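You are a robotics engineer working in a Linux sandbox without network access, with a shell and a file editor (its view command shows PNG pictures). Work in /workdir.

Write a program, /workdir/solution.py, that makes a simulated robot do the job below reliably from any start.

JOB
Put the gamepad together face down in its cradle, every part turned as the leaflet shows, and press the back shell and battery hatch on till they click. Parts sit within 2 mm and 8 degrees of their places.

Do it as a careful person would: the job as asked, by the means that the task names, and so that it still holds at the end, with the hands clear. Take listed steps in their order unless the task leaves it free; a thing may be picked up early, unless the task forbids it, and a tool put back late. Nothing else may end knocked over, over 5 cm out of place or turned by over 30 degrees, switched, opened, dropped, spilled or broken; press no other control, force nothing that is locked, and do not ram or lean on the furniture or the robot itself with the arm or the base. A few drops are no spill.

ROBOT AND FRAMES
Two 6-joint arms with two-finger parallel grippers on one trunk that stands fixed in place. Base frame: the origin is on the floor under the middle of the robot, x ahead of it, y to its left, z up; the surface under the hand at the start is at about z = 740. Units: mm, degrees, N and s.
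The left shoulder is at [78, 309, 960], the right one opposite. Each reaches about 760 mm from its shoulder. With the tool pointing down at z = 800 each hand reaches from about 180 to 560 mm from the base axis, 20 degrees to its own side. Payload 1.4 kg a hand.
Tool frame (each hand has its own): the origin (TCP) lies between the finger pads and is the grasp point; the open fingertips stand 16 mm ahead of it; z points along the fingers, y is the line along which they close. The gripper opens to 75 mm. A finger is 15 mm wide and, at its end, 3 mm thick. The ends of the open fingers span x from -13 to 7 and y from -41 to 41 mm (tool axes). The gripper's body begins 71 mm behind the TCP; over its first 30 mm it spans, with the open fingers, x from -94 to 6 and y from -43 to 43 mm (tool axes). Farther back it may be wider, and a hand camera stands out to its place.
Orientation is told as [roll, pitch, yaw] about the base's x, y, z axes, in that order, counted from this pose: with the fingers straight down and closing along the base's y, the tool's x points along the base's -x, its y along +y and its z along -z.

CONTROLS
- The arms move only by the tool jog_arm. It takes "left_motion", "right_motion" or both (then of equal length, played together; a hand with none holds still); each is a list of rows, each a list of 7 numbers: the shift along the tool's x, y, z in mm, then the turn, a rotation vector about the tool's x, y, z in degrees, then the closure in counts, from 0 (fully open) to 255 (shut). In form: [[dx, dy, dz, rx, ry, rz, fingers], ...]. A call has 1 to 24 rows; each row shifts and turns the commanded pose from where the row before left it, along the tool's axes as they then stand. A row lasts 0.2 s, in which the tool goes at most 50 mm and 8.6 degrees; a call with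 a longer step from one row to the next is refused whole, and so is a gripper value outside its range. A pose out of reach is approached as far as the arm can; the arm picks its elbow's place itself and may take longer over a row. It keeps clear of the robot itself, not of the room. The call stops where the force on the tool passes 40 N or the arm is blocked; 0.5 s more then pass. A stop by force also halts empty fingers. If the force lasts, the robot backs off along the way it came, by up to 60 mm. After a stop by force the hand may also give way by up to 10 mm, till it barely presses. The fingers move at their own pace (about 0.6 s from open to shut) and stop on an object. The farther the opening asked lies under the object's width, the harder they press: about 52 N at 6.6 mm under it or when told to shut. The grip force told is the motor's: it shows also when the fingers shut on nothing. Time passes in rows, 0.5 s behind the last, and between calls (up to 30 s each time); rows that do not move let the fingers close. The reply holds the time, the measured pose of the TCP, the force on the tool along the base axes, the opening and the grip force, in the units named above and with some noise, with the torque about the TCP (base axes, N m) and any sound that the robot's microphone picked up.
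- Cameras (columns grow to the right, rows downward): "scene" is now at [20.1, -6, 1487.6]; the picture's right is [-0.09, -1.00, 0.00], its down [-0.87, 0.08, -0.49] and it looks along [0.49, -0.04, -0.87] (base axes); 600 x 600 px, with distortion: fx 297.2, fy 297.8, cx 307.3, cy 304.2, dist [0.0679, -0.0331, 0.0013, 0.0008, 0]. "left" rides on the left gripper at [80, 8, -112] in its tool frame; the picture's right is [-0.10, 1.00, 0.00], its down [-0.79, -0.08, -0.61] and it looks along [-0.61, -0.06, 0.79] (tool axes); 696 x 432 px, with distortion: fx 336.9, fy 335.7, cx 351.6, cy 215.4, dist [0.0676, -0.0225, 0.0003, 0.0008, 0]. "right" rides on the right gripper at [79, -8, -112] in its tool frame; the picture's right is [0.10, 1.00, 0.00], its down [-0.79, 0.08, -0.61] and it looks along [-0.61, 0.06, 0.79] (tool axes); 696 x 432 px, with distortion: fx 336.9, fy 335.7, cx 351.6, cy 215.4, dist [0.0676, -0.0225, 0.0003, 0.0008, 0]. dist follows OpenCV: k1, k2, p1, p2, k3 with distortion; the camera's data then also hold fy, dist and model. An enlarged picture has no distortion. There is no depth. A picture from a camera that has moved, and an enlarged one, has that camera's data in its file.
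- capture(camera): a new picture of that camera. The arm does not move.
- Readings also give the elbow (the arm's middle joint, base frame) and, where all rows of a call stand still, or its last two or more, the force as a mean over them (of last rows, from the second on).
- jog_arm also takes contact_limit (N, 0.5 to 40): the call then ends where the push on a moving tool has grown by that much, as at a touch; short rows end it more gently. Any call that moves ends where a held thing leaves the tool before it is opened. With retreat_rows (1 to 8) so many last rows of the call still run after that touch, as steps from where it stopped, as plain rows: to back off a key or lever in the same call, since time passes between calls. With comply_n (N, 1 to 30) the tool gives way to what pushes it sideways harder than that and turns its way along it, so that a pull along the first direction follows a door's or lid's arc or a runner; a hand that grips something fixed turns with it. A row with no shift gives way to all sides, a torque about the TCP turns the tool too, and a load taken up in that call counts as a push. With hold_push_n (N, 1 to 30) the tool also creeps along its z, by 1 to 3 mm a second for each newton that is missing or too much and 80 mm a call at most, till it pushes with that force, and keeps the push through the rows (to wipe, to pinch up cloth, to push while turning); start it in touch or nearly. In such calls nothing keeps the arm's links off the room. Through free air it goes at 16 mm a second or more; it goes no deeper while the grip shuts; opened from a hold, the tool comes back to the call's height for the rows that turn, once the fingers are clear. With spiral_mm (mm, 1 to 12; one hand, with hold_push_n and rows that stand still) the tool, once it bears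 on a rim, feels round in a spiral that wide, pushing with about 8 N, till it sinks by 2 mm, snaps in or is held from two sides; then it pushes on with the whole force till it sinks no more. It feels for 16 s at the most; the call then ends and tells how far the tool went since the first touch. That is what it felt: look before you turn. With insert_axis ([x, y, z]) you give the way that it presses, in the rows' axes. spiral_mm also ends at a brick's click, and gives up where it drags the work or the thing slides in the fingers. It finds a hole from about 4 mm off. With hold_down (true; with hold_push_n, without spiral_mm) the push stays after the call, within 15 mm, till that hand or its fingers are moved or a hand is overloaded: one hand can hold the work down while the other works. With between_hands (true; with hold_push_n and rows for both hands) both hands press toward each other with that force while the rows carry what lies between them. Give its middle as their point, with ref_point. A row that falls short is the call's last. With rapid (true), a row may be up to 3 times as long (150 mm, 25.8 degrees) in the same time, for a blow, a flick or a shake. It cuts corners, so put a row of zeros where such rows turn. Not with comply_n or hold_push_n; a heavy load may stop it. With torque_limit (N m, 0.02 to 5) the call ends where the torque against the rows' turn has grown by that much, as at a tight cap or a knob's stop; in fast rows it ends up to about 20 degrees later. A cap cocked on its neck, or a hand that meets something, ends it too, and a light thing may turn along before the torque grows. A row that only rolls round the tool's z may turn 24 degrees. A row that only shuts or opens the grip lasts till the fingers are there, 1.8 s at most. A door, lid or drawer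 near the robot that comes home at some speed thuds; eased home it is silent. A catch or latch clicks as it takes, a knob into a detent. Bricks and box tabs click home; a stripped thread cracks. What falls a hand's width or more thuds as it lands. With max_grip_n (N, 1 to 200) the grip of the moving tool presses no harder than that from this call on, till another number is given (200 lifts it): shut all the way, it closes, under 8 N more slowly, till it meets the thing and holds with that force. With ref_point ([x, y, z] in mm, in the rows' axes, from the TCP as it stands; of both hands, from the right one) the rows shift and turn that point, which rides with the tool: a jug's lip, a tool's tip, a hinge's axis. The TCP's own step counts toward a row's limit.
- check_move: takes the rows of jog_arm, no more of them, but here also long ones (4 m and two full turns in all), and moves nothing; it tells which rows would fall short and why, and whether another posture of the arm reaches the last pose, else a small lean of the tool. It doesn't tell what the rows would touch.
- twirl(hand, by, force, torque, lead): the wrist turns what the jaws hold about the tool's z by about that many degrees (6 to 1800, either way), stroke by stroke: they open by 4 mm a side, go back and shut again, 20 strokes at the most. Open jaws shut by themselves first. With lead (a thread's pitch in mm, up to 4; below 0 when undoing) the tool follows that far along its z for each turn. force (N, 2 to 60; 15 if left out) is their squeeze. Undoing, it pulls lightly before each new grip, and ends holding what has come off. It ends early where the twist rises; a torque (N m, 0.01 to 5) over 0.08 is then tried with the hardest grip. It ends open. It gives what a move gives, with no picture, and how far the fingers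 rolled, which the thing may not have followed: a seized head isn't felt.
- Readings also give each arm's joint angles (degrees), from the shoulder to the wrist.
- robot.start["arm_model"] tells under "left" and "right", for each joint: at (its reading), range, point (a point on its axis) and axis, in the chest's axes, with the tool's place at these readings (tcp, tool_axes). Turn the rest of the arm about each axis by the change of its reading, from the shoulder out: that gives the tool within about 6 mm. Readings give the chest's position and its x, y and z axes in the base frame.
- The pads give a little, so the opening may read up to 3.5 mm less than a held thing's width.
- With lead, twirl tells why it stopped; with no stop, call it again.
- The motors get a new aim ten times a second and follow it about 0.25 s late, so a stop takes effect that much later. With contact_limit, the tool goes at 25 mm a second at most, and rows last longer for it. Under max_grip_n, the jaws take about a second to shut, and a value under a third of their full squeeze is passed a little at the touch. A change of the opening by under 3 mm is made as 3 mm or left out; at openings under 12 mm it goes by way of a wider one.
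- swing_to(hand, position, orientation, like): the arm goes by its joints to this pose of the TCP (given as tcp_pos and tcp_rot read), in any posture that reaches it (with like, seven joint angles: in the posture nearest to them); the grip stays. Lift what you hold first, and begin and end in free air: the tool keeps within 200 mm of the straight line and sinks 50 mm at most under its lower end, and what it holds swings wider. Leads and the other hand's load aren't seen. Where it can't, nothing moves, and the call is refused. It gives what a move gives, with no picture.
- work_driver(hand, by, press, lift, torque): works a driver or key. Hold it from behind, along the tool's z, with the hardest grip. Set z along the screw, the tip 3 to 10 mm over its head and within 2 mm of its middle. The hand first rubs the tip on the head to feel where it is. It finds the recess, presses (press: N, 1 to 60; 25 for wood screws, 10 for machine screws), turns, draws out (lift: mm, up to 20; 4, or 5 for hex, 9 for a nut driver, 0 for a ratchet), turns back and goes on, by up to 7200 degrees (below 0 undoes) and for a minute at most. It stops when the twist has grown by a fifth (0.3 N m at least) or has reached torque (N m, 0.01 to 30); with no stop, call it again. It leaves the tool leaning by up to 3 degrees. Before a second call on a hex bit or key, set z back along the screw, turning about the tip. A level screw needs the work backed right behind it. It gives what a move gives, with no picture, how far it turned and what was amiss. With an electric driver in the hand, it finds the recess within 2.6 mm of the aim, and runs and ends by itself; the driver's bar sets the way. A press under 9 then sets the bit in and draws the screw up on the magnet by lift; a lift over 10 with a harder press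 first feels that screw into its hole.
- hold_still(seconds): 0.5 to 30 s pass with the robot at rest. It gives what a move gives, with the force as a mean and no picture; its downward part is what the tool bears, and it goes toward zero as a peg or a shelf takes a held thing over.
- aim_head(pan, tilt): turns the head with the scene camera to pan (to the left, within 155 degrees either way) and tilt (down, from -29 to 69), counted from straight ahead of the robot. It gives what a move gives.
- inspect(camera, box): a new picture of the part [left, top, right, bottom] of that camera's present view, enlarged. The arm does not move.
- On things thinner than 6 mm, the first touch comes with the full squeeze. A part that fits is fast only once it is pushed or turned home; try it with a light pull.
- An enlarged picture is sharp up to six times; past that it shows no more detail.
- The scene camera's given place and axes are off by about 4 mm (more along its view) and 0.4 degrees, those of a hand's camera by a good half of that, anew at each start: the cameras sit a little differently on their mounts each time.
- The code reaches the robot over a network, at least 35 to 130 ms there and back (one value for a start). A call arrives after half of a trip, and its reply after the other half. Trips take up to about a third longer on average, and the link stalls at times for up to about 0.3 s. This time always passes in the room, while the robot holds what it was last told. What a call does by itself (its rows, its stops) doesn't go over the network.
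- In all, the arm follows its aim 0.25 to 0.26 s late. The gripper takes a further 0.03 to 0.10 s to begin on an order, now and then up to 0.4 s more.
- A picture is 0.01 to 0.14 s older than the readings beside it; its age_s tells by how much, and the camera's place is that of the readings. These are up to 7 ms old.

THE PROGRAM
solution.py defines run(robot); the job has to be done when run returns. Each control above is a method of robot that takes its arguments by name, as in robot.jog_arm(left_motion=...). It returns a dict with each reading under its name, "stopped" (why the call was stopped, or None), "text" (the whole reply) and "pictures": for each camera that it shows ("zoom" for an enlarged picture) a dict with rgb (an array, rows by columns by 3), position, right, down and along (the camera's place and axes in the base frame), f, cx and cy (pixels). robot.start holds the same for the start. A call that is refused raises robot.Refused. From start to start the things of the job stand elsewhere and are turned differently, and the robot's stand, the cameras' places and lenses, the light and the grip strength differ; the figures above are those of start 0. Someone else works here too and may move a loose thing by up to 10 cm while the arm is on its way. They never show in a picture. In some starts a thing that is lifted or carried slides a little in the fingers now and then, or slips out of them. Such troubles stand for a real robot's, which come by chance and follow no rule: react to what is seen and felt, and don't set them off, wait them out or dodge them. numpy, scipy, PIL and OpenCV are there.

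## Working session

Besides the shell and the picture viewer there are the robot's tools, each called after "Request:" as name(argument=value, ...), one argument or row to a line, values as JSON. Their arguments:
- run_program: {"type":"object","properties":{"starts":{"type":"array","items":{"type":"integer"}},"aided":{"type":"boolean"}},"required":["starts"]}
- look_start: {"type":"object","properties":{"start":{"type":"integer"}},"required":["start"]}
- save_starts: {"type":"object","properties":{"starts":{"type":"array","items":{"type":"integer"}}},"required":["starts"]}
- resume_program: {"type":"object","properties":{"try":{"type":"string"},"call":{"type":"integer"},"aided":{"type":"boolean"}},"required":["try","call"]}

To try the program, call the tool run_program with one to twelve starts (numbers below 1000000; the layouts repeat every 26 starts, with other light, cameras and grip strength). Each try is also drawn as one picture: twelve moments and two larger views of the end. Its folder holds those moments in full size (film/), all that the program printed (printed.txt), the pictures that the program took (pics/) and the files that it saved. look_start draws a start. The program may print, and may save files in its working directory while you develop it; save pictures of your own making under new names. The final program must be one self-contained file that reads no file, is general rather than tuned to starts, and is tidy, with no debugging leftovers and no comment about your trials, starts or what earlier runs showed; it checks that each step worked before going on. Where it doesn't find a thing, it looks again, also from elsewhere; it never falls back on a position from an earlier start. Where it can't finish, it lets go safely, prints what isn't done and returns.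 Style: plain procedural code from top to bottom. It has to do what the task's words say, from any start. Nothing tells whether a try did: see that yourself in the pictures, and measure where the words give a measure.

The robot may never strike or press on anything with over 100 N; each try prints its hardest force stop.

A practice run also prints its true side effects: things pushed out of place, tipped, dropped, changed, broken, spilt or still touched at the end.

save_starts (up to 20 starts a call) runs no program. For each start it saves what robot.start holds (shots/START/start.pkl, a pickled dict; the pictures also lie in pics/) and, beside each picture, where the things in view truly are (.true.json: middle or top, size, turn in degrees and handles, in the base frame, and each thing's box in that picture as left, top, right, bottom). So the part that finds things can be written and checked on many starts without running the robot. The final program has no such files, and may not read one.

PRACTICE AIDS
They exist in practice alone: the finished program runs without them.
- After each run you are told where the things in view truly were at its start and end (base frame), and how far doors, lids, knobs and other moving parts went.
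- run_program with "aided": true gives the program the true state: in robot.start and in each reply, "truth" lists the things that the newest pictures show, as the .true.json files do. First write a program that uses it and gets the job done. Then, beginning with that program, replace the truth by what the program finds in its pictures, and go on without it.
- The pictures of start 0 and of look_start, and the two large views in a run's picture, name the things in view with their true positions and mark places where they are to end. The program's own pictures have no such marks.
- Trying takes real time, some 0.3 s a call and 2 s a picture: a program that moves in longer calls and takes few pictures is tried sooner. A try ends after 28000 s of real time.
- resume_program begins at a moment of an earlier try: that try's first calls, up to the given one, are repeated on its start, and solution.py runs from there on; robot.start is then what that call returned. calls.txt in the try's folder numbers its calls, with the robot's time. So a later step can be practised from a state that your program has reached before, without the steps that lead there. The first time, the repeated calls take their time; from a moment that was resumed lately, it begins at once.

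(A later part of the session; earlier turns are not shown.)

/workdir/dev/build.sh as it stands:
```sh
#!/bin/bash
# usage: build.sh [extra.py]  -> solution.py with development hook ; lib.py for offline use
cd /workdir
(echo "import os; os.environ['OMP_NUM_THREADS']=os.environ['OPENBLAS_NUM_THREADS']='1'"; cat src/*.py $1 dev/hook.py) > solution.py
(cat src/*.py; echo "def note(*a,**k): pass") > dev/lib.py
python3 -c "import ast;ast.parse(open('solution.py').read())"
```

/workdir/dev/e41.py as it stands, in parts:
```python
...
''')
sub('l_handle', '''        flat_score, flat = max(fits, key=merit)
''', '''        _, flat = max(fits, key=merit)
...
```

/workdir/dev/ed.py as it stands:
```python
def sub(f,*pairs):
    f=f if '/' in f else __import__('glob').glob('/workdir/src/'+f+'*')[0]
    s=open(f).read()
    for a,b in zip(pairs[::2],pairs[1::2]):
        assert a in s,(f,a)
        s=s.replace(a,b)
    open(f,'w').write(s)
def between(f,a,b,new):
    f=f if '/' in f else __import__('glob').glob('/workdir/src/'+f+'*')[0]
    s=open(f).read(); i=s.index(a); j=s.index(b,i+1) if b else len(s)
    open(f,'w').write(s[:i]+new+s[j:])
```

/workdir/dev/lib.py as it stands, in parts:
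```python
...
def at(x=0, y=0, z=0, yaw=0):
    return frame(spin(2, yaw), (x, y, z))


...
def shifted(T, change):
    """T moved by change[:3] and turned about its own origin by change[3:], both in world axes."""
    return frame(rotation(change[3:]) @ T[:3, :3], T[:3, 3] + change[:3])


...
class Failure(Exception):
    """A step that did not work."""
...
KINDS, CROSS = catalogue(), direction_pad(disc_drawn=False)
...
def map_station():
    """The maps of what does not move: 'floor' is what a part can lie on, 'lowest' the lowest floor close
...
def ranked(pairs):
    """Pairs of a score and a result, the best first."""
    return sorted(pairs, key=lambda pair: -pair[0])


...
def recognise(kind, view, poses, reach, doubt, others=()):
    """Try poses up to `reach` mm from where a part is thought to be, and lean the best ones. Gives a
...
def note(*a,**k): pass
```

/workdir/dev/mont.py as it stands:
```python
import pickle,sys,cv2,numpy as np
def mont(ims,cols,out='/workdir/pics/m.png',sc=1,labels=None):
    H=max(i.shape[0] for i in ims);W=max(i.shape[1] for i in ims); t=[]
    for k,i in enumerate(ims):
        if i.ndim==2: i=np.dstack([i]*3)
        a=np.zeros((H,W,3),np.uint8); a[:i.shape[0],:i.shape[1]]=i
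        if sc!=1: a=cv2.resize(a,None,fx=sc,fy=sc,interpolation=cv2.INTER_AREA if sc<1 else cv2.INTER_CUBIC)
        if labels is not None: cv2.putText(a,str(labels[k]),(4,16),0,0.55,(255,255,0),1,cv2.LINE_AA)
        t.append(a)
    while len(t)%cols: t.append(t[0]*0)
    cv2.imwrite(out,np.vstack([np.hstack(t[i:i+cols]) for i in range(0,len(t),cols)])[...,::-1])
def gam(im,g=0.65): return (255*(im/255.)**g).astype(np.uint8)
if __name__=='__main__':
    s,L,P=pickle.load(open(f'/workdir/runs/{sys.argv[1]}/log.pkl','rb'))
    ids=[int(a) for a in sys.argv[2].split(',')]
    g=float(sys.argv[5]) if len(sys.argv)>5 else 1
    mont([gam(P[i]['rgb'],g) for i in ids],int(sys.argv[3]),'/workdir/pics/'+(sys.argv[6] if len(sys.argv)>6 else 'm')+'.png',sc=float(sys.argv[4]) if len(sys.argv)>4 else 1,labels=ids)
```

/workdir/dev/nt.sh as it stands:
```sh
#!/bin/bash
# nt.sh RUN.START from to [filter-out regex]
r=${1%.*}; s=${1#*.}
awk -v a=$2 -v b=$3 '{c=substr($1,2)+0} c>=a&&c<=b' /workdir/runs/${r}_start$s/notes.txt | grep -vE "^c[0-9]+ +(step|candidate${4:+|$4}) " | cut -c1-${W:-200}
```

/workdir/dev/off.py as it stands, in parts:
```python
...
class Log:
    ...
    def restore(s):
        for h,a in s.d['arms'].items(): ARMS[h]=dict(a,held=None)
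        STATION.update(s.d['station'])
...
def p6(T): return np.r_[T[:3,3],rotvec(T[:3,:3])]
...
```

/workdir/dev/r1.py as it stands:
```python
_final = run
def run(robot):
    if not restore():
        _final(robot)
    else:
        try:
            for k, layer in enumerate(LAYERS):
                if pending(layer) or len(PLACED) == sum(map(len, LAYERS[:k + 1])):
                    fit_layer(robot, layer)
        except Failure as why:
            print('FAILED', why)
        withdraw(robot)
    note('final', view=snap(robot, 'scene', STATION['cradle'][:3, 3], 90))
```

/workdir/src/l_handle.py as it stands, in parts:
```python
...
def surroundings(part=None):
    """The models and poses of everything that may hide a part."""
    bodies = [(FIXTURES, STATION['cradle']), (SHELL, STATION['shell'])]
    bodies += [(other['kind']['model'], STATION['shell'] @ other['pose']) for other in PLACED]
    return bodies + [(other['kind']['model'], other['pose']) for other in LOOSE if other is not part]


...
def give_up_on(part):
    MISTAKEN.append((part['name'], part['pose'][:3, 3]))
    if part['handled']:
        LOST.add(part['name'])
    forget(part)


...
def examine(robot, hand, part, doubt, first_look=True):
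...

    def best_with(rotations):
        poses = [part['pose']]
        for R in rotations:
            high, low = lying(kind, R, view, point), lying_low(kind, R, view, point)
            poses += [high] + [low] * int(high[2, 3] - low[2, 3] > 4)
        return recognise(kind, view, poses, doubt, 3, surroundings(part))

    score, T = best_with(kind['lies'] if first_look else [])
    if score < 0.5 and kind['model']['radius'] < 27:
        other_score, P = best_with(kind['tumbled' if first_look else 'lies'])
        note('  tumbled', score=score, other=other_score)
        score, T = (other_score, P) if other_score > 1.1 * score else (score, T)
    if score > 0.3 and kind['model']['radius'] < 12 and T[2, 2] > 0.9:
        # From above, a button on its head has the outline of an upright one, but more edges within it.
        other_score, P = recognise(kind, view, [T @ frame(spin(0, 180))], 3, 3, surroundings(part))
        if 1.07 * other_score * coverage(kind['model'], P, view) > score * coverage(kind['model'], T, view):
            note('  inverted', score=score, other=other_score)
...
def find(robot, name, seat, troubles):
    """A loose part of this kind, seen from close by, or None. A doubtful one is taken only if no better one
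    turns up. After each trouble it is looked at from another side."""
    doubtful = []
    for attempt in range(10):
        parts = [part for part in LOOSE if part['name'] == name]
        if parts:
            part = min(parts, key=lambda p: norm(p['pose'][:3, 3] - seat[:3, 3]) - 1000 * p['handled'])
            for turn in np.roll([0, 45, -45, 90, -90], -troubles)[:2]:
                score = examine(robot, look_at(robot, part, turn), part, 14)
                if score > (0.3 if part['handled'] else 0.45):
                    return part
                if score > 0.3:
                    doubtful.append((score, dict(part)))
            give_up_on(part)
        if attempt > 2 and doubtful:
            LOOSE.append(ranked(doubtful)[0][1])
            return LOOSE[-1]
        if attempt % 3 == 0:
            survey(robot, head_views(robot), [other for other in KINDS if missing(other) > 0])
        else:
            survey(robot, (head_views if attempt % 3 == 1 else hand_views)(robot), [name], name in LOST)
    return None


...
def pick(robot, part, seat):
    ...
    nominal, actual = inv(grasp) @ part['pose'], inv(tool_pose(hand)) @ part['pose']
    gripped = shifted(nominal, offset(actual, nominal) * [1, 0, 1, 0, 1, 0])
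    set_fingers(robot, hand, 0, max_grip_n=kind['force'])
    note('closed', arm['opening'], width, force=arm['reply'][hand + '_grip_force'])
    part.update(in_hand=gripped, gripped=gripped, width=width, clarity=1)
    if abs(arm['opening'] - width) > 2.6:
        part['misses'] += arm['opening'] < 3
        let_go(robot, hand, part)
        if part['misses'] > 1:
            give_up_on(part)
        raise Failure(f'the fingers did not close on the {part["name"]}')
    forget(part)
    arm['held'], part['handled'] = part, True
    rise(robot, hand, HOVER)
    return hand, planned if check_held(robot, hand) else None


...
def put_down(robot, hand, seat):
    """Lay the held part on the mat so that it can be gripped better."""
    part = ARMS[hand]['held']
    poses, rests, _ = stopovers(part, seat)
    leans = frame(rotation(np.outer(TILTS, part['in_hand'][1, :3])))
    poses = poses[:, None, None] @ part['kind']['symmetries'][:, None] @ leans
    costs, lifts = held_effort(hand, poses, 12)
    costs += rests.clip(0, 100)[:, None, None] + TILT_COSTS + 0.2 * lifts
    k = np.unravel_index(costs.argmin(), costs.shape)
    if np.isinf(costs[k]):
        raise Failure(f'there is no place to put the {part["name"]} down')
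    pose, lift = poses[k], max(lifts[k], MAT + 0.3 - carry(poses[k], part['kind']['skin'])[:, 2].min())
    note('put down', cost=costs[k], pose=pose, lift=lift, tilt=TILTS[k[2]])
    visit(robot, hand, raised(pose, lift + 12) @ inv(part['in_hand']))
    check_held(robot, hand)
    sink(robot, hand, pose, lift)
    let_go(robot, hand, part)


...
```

View /workdir/pics/m.png

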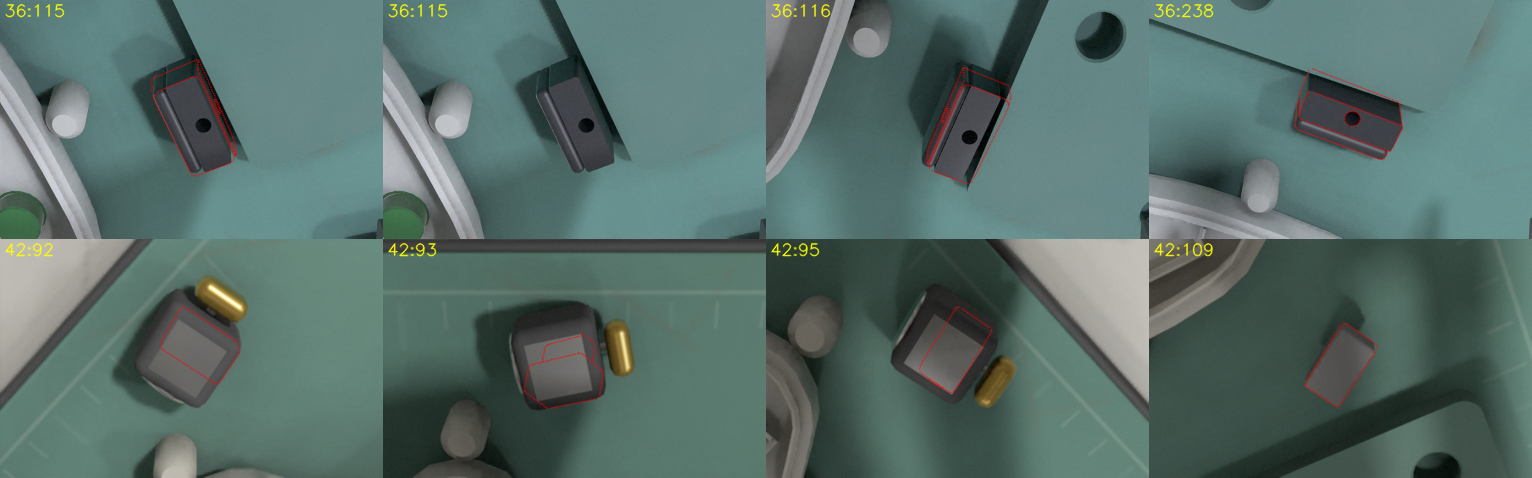

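```bash
cd /workdir/dev; cat > e42.py <<'EOF'
from ed import *
sub('l_handle', '''    score, T = best_with(kind['lies'] if first_look else [])
''', '''    unmoved = recognise(kind, view, [part['pose']], 2.5, 3, surroundings(part))
    score, T = ranked([best_with(kind['lies'] if first_look else []), unmoved])[0]
    note('  unmoved', score=unmoved[0], best=score)
''', '''                if score > (0.3 if part['handled'] else 0.45):
                    return part
                if score > 0.3:
                    doubtful.append((score, dict(part)))
''', '''                if score > (0.3 if part['handled'] else 0.45) and part['misses'] < 2:
                    return part
                if score > 0.3:
                    doubtful.append((score, dict(part, misses=0)))
''', '''    """A loose part of this kind, seen from close by, or None. A doubtful one is taken only if no better one
    turns up. After each trouble it is looked at from another side."""''', '''    """A loose part of this kind, seen from close by, or None. One that is unclear, or has twice eluded the
    fingers, is taken only if no better one turns up. After each trouble it is looked at from another side."""''',
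'''        if part['misses'] > 1:
            give_up_on(part)
''', '')
sub('j_plan', '''    if np.isinf(costs[k]):
        raise Failure(f'no grasp''', '''    if np.isinf(costs[k]):
        part['misses'] += 1
        raise Failure(f'no grasp''')
EOF
python3 e42.py; ./build.sh dev/r1.py; cat > x1.py <<'EOF'
from off import *
L=Log('042_start36'); L.restore(); map_station()
kind=KINDS['shoulder button']
for n,p in ((115,[514.14,140.67,756.65,-1.23,-0.8,-91.56]),(116,[514.14,140.67,756.65,-1.23,-0.8,-91.56])):
    v=L[n]; part=dict(name='shoulder button',kind=kind,pose=shifted(at(),np.array(p)))
    for reach in (1.5,2.5,4,14):
        s,T=recognise(kind,v,[part['pose']],reach,3,surroundings(part)); print(n,reach,round(s,2),p6(T))
EOF
python3 x1.py
```

```text
115 1.5 0.73 [514.51 140.39 754.55   1.34  -0.95 -92.28]
115 2.5 0.73 [514.51 140.39 754.55   1.34  -0.95 -92.28]
115 4 0.73 [514.51 140.39 754.55   1.34  -0.95 -92.28]
115 14 0.73 [514.51 140.39 754.55   1.34  -0.95 -92.28]
116 1.5 0.73 [514.11 140.54 757.53  -0.74  -1.07 -92.59]
116 2.5 0.73 [514.11 140.54 757.53  -0.74  -1.07 -92.59]
116 4 0.73 [514.11 140.54 757.53  -0.74  -1.07 -92.59]
116 14 0.21 [514.23 151.56 756.09   3.77   4.32 -89.83]
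```

```bash
cd /workdir; W=150 dev/nt.sh 042.51 618 775 | grep -v " step \|sink\|candidate\| flat\|tumbled\| plan \|examine" | awk 'NR<=26 || NR>=62' | cut -c1-140; echo; W=150 dev/nt.sh 042.36 969 1060 | grep -v " step \|sink\|candidate\| flat\|tumbled\| plan "
```

```text
c618 base #192 support=0.74 off=[0.54 -0.29 0.63 -0.16 -0.02 -0.04] total=[0.35 -0.73 0.63 -0.16 -0.02 -0.95]
c618 SEAT motor #192 score=0.71 off=[0.4 -0.25 0.01 -0.01 -0.03 -0] free=0.73 free_off=[0.19 -0.19 0.65 -0.31 0.09 -0.02]
c618 REVIEWED motor
c618 STEP circuit board
c632 before closing #195 off=[-0.54 0.22 -0.75 -0.03 0.36 0.01] gap=62.60
c633 closed 49.80 50.00 force=17.50
c635 held #196 score=0.54 off=[-0.12 -0.16 -0.18 0.02 0.07 -0.11] free=0.54 slid=[-0.12 -0.16 -0.18 -0.05 0.08 -0.16]
c635 insert circuit board cost=2.65 lift=1.92 q=[-6.22 49.6 95.92 31.7 124.57 -94.22] slant=2.92
c637 base #197 support=0.59 off=[0.34 0.45 0.67 -0.04 -0.06 0] total=[0.69 -0.29 0.67 -0.04 -0.06 -0.95]
c637 held #197 score=0.54 off=[-0.07 -0.2 -0.25 0.12 0.12 -0.01] free=0.54 slid=[-0.06 -0.22 -0.28 0.05 0.11 -0]
c637 observed [0.74 -0.08 16.45 0.44 -0.35 0.02]
c639 base #198 support=0.61 off=[-0.69 0.26 -0.15 -0.01 -0.02 0.06] total=[0.01 -0.03 -0.15 -0.01 -0.02 -0.89]
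c639 held #198 score=0.52 off=[-0.09 -0.18 -0.28 0.1 0.13 0.01] free=0.53 slid=[-0.08 -0.2 -0.29 0.09 0.13 0.03]
c639 observed [2.21 1.17 11.49 0.05 -0.94 -0.06]
c645 base #199 support=0.62 off=[0.5 -0.03 0.46 -0 -0.07 0.03] total=[0.5 -0.06 0.46 -0 -0.07 -0.86]
c645 held #199 score=0.52 off=[-0.09 -0.18 -0.29 0.12 0.11 -0.01] free=0.53 slid=[-0.09 -0.19 -0.3 0.07 0.11 -0.04]
c645 observed [2.76 -0.09 12.91 -0.54 -0.61 0.48]
c646 dipped [0.71 0.1 8.04 -0.47 0.2 0.49]
c650 base #200 support=0.60 off=[-0.46 -0.45 -0.66 0.01 -0.02 -0.01] total=[0.04 -0.51 -0.66 0.01 -0.02 -0.86]
c650 held #200 score=0.50 off=[-0.08 -0.18 -0.3 0.29 0.11 0.1] free=0.47 slid=[1.23 -0.3 -2.68 -0.19 -1.98 -0.03]
c650 observed [1.41 -0.01 5.24 -0.79 -0.18 0.49]
c650 BLOCKED beside=1.41 height=5.24
c653 base #201 support=0.59 off=[0.44 0.7 0.05 -0.01 -0.03 -0.03] total=[0.48 0.19 0.05 -0.01 -0.03 -0.89]
c653 held #201 score=0.49 off=[-0.05 -0.19 -0.35 0.15 0.05 0.02] free=0.44 slid=[1.29 -0.33 -2.73 -0.29 -2.05 -0.03]
c653 observed [0.46 -2.09 10.69 0.11 -0.56 -0.24]
c659 base #202 support=0.59 off=[0.34 0.25 0.36 -0.08 0 0.06] total=[0.82 0.44 0.36 -0.08 0 -0.83]
c706 dipped [0.75 0.26 5.53 0.83 -0.22 0.05]
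c710 base #212 support=0.62 off=[-0.37 -0.38 -0.58 0.05 0.04 -0.01] total=[0.37 -0.02 -0.58 0.05 0.04 -0.79]
c710 held #212 score=0.48 off=[-0.09 -0.18 -0.25 0.2 0.07 0.07] free=0.47 slid=[1.24 -0.24 -2.66 -0.29 -2.09 -0.13]
c710 observed [0.78 0.17 5 0.61 -0.11 0.04]
c710 BLOCKED beside=0.80 height=5.00
c713 base #213 support=0.60 off=[-0.3 -0.09 -0.08 0.01 0.02 0.03] total=[0.06 -0.12 -0.08 0.01 0.02 -0.76]
c713 held #213 score=0.51 off=[-0.08 -0.17 -0.3 0.11 0.11 -0.02] free=0.51 slid=[-0.08 -0.17 -0.31 0.11 0.12 -0.02]
c713 observed [2.42 0.65 10.97 0.46 -0.83 -0.08]
c719 base #214 support=0.59 off=[0.52 -0.39 0.53 -0.11 -0.01 -0.05] total=[0.58 -0.5 0.53 -0.11 -0.01 -0.82]
c719 held #214 score=0.51 off=[-0.09 -0.18 -0.28 0.23 0.09 0.04] free=0.51 slid=[-0.09 -0.18 -0.28 0.24 0.08 0.05]
c719 observed [0.63 0.33 11.52 0.27 -0.52 -0.05]
c725 dipped [0.03 -0.32 7.21 -0.05 -0.34 -0.09]
c729 base #215 support=0.60 off=[-0.21 0.01 -0.72 0.07 0.01 -0.03] total=[0.38 -0.49 -0.72 0.07 0.01 -0.85]
c729 held #215 score=0.47 off=[-0.09 -0.21 -0.26 0.13 0.09 0.07] free=0.45 slid=[1.27 -0.33 -2.68 -0.21 -2.07 0.05]
c729 observed [-0.22 -0.47 5.17 -0.33 -0.08 -0.15]
c729 BLOCKED beside=0.52 height=5.17
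c730 NOT DONE
c730 put down cost=11.74 pose=[483.89 385.41 751.6 0 0 15] lift=5.05 tilt=0
c732 held #216 score=0.51 off=[-0.15 -0.19 -0.23 -0.15 0.06 -0.19] free=0.51 slid=[-0.13 -0.2 -0.27 -0.31 0.08 -0.3]
c756 before closing #219 off=[-0.66 -0.26 1.18 -0.03 0.23 -0.02] gap=35.70
c757 closed 23.10 23.80 force=16.50
c759 held #220 score=0.46 off=[1.58 0.06 -0.62 0.06 0.23 -0.36] free=0.46 slid=[1.62 0.06 -0.66 0.05 0.29 -0.36]
c759 insert circuit board cost=0.79 lift=0.00 q=[-23.13 54.26 70.07 56.42 89.94 -19.85] slant=32.01
c761 base #221 support=0.62 off=[-0.6 0.47 -0.14 -0.17 0.08 -0.03] total=[-0.23 -0.02 -0.14 -0.17 0.08 -0.88]
c761 held #221 score=0.49 off=[1.6 0.07 -0.6 0.11 0.41 -0.34] free=0.49 slid=[1.65 0.06 -0.63 0.1 0.48 -0.35]
c761 observed [-1.1 -0.52 17.63 -0.05 0.44 0.13]
c763 base #222 support=0.66 off=[0.87 0.24 -0.29 -0.17 -0.16 0.07] total=[0.64 0.21 -0.29 -0.17 -0.16 -0.82]
c763 held #222 score=0.49 off=[1.66 0.08 -0.66 0.09 0.55 -0.33] free=0.49 slid=[1.69 0.09 -0.7 0.09 0.6 -0.34]
c763 observed [0.39 -0.56 10.31 -0.13 -0.21 -0.1]
c766 base #223 support=0.66 off=[0.19 -0.35 0.28 -0.28 -0.11 0.01] total=[0.83 -0.14 0.28 -0.28 -0.11 -0.81]
c766 held #223 score=0.50 off=[1.64 0.1 -0.66 0.09 0.46 -0.35] free=0.49 slid=[1.69 0.1 -0.7 0.08 0.52 -0.36]
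c766 observed [1.77 -0.62 10.1 -0.08 -0.7 -0.09]
c767 dipped [-0.71 0.48 3.05 0.25 0.11 -0.09]
c770 base #224 support=0.66 off=[-0.14 0.29 -0.25 -0.29 -0.07 0.02] total=[0.7 0.15 -0.25 -0.29 -0.07 -0.79]
c770 held #224 score=0.46 off=[1.45 0.03 -0.61 0.18 -0.08 -0.27] free=0.35 slid=[8.18 3.05 8.26 -0.34 14.18 -0.8]
c770 observed [0.87 -0.38 0.8 0.08 -0.67 -0.19]
c774 base #225 support=0.64 off=[-0.28 -0.22 0.88 -0.25 -0.04 -0] total=[0.42 -0.07 0.88 -0.25 -0.04 -0.79]
c774 SEAT circuit board #225 score=0.55 off=[0.81 -0.31 0.02 0.06 -0.26 -0.04] free=0.54 free_off=[0.79 -0.31 0.08 0.03 -0.3 -0.06]
c774 SEATED
c774 STEP back shell

c969 held #340 score=0.53 off=[-0.01 -0.16 -0.19 0.25 0.18 -0.07] free=0.53 slid=[-0.01 -0.16 -0.19 0.25 0.18 -0.06]
c969 NOT DONE
c969 put down cost=12.92 pose=[545.57 -239.88 750 -0 -0 -165] lift=0.30 tilt=0
c971 held #341 score=0.47 off=[0.03 -0.19 -0.22 0.23 0.24 -0.09] free=0.30 slid=[-8.44 0.74 -8.2 -2.77 1.17 -1.24]
c977 examine back shell #342 score=0.57 off=[0.41 -0.67 -0.66 0.56 -0.89 0.03] T=[543.4 -241.82 750.04 0.43 0.39 -165.09] up=[-0.01 -0 1]
c980 examine back shell #343 score=0.46 off=[-0.02 0.68 0.03 -0.3 0.28 -0.48] T=[543.38 -241.13 750.07 -0.02 0.01 -165.57] up=[0 -0 1]
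c985 before closing #344 off=[0.15 0.11 1.03 -0.13 -0.38 0.1] gap=49.00
c986 closed 36.50 37.30 force=30.30
c988 held #345 score=0.44 off=[0.01 -0.06 -0.19 0.04 0.31 0.35] free=0.42 slid=[0.32 -0.54 -1.56 1.82 -4.23 0.89]
c988 insert back shell cost=4.22 lift=0.00 q=[24.82 62.7 57.86 50.75 70.26 114.35] slant=12.09
c991 held #346 score=0.61 off=[0.04 0.08 -0.41 -0.34 0.45 -0.06] free=0.61 slid=[-0.02 0.1 -0.34 -0.3 0.42 -0.03]
c991 observed [-1.04 -1.69 10.97 -0.44 -0.39 0.19]
c993 held #347 score=0.61 off=[0.06 0.08 -0.39 -0.28 0.49 -0.07] free=0.61 slid=[0.05 0.09 -0.37 -0.33 0.49 -0.09]
c993 observed [1.02 -0.06 5.61 -0.01 -0.03 0.02]
c999 held #348 score=0.59 off=[0.05 0.07 -0.39 -0.29 0.47 -0.08] free=0.59 slid=[0.01 0.08 -0.34 -0.26 0.45 -0.06]
c999 observed [0.03 -0.36 4.61 -0.04 0.14 -0.05]
c1001 dipped [-0.26 -0.36 3.2 -0.04 0.25 -0.05]
c1005 held #349 score=0.59 off=[0.09 0.12 -0.44 -0.43 0.48 -0.2] free=0.59 slid=[0.05 0.16 -0.39 -0.51 0.46 -0.23]
c1005 observed [-0.2 0.43 0.73 0.31 -0.14 0.11]
c1008 press left cost=4.28 lift=2.79 q=[-23.49 58.47 63.98 52.25 102.35 -114.59] lean=[15 0]
c1016 pushed 20 tool=[508.7 27.71 795.37 117.47 -116.74 17.59]
c1017 pushed 25 tool=[509.34 27.43 794.13 115.62 -115.08 18.72]
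c1018 pushed 30 tool=[509.91 25.99 788.14 113.74 -113.7 19.42]
c1020 risen tool=[506.19 27.85 830.32 113.43 -112.94 17.71]
c1021 NOT DONE
c1024 examine back shell #350 score=0.62 off=[-0.63 -0.56 1.78 -0.33 -1.38 -0.02] T=[519.28 24.2 770.51 -0.01 -1.53 -0.5] up=[0.03 -0 1]
c1027 examine back shell #351 score=0.54 off=[-0.07 0.03 -0.83 0.15 1.41 -0.56] T=[519.21 24.23 769.68 0.12 -0.11 -1.06] up=[0 0 1]
c1031 before closing #352 off=[0.06 0.03 -0.09 -0.02 0.11 -0.01] gap=69.00
c1032 closed 54.30 55.30 force=31.20
c1034 held #353 score=0.50 off=[1.14 -0.22 -0.25 0.18 0.5 0.03] free=0.50 slid=[1.16 -0.22 -0.27 0.17 0.49 0]
c1034 insert back shell cost=7.35 lift=0.00 q=[-33.02 62.68 51.29 49.16 77.98 -31.32] slant=52.40
c1036 held #354 score=0.49 off=[1.13 -0.18 -0.33 0.11 0.3 -0.09] free=0.36 slid=[3.05 -0 -1.46 -0.6 -0.95 -1.3]
c1036 observed [-1.46 -0.15 13.78 0.11 0.11 0.2]
c1038 held #355 score=0.47 off=[1.02 -0.21 -0.22 0.14 0.47 -0.06] free=0.42 slid=[3.1 0.01 -1.64 -0.19 -0.6 -0.6]
c1038 observed [0.33 0.28 9.28 -0.21 0.08 -0.08]
c1040 held #356 score=0.50 off=[1.18 -0.23 -0.36 0.02 0.27 -0.13] free=0.40 slid=[2.61 -0.38 -1.3 0.27 -0.61 0.3]
c1040 observed [1.78 -1 9.65 -0.45 -0.51 0.25]
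c1041 dipped [0.03 -0.43 4.35 -0.25 0.08 0.24]
c1045 held #357 score=0.49 off=[1.12 -0.26 -0.3 0.27 0.36 0.17] free=0.46 slid=[1.08 -0.17 -0.34 -0.44 -0.03 -0.88]
c1045 observed [-0.57 0.53 0.89 -0.25 0.15 -0.08]
c1048 press left cost=5.17 lift=2.96 q=[-23.49 58.45 63.97 52.28 102.35 -114.59] lean=[15 0]
c1055 pushed 20 tool=[509.39 27.36 795.27 116.6 -117.55 18.48]
c1056 pushed 25 tool=[510.31 26.87 794.1 114.95 -116.18 19.48]
c1057 TEXT ['heard: snap']
c1057 pushed 30 tool=[508.59 27.83 787.33 113.77 -114.91 19.04]
c1059 risen tool=[504.96 29.2 829.7 113.31 -114.18 17.39]
c1060 SEATED
c1060 STEP cell
```

```bash
cd /workdir; ls; wc -l src/*
```

```text
dev
pics
runs
shots
solution.py
src
src_027
src_032
src_034
src_036
src_040
start0
    72 src/a_geometry.py
   312 src/b_arm.py
   121 src/c_shapes.py
    41 src/d1_hand.py
    41 src/d2_shell.py
   195 src/e_parts.py
   174 src/f_vision.py
   157 src/g_station.py
   104 src/h_map.py
   249 src/i_find.py
   135 src/j_plan.py
    46 src/k_move.py
   546 src/l_handle.py
    48 src/m_run.py
  2241 total
```

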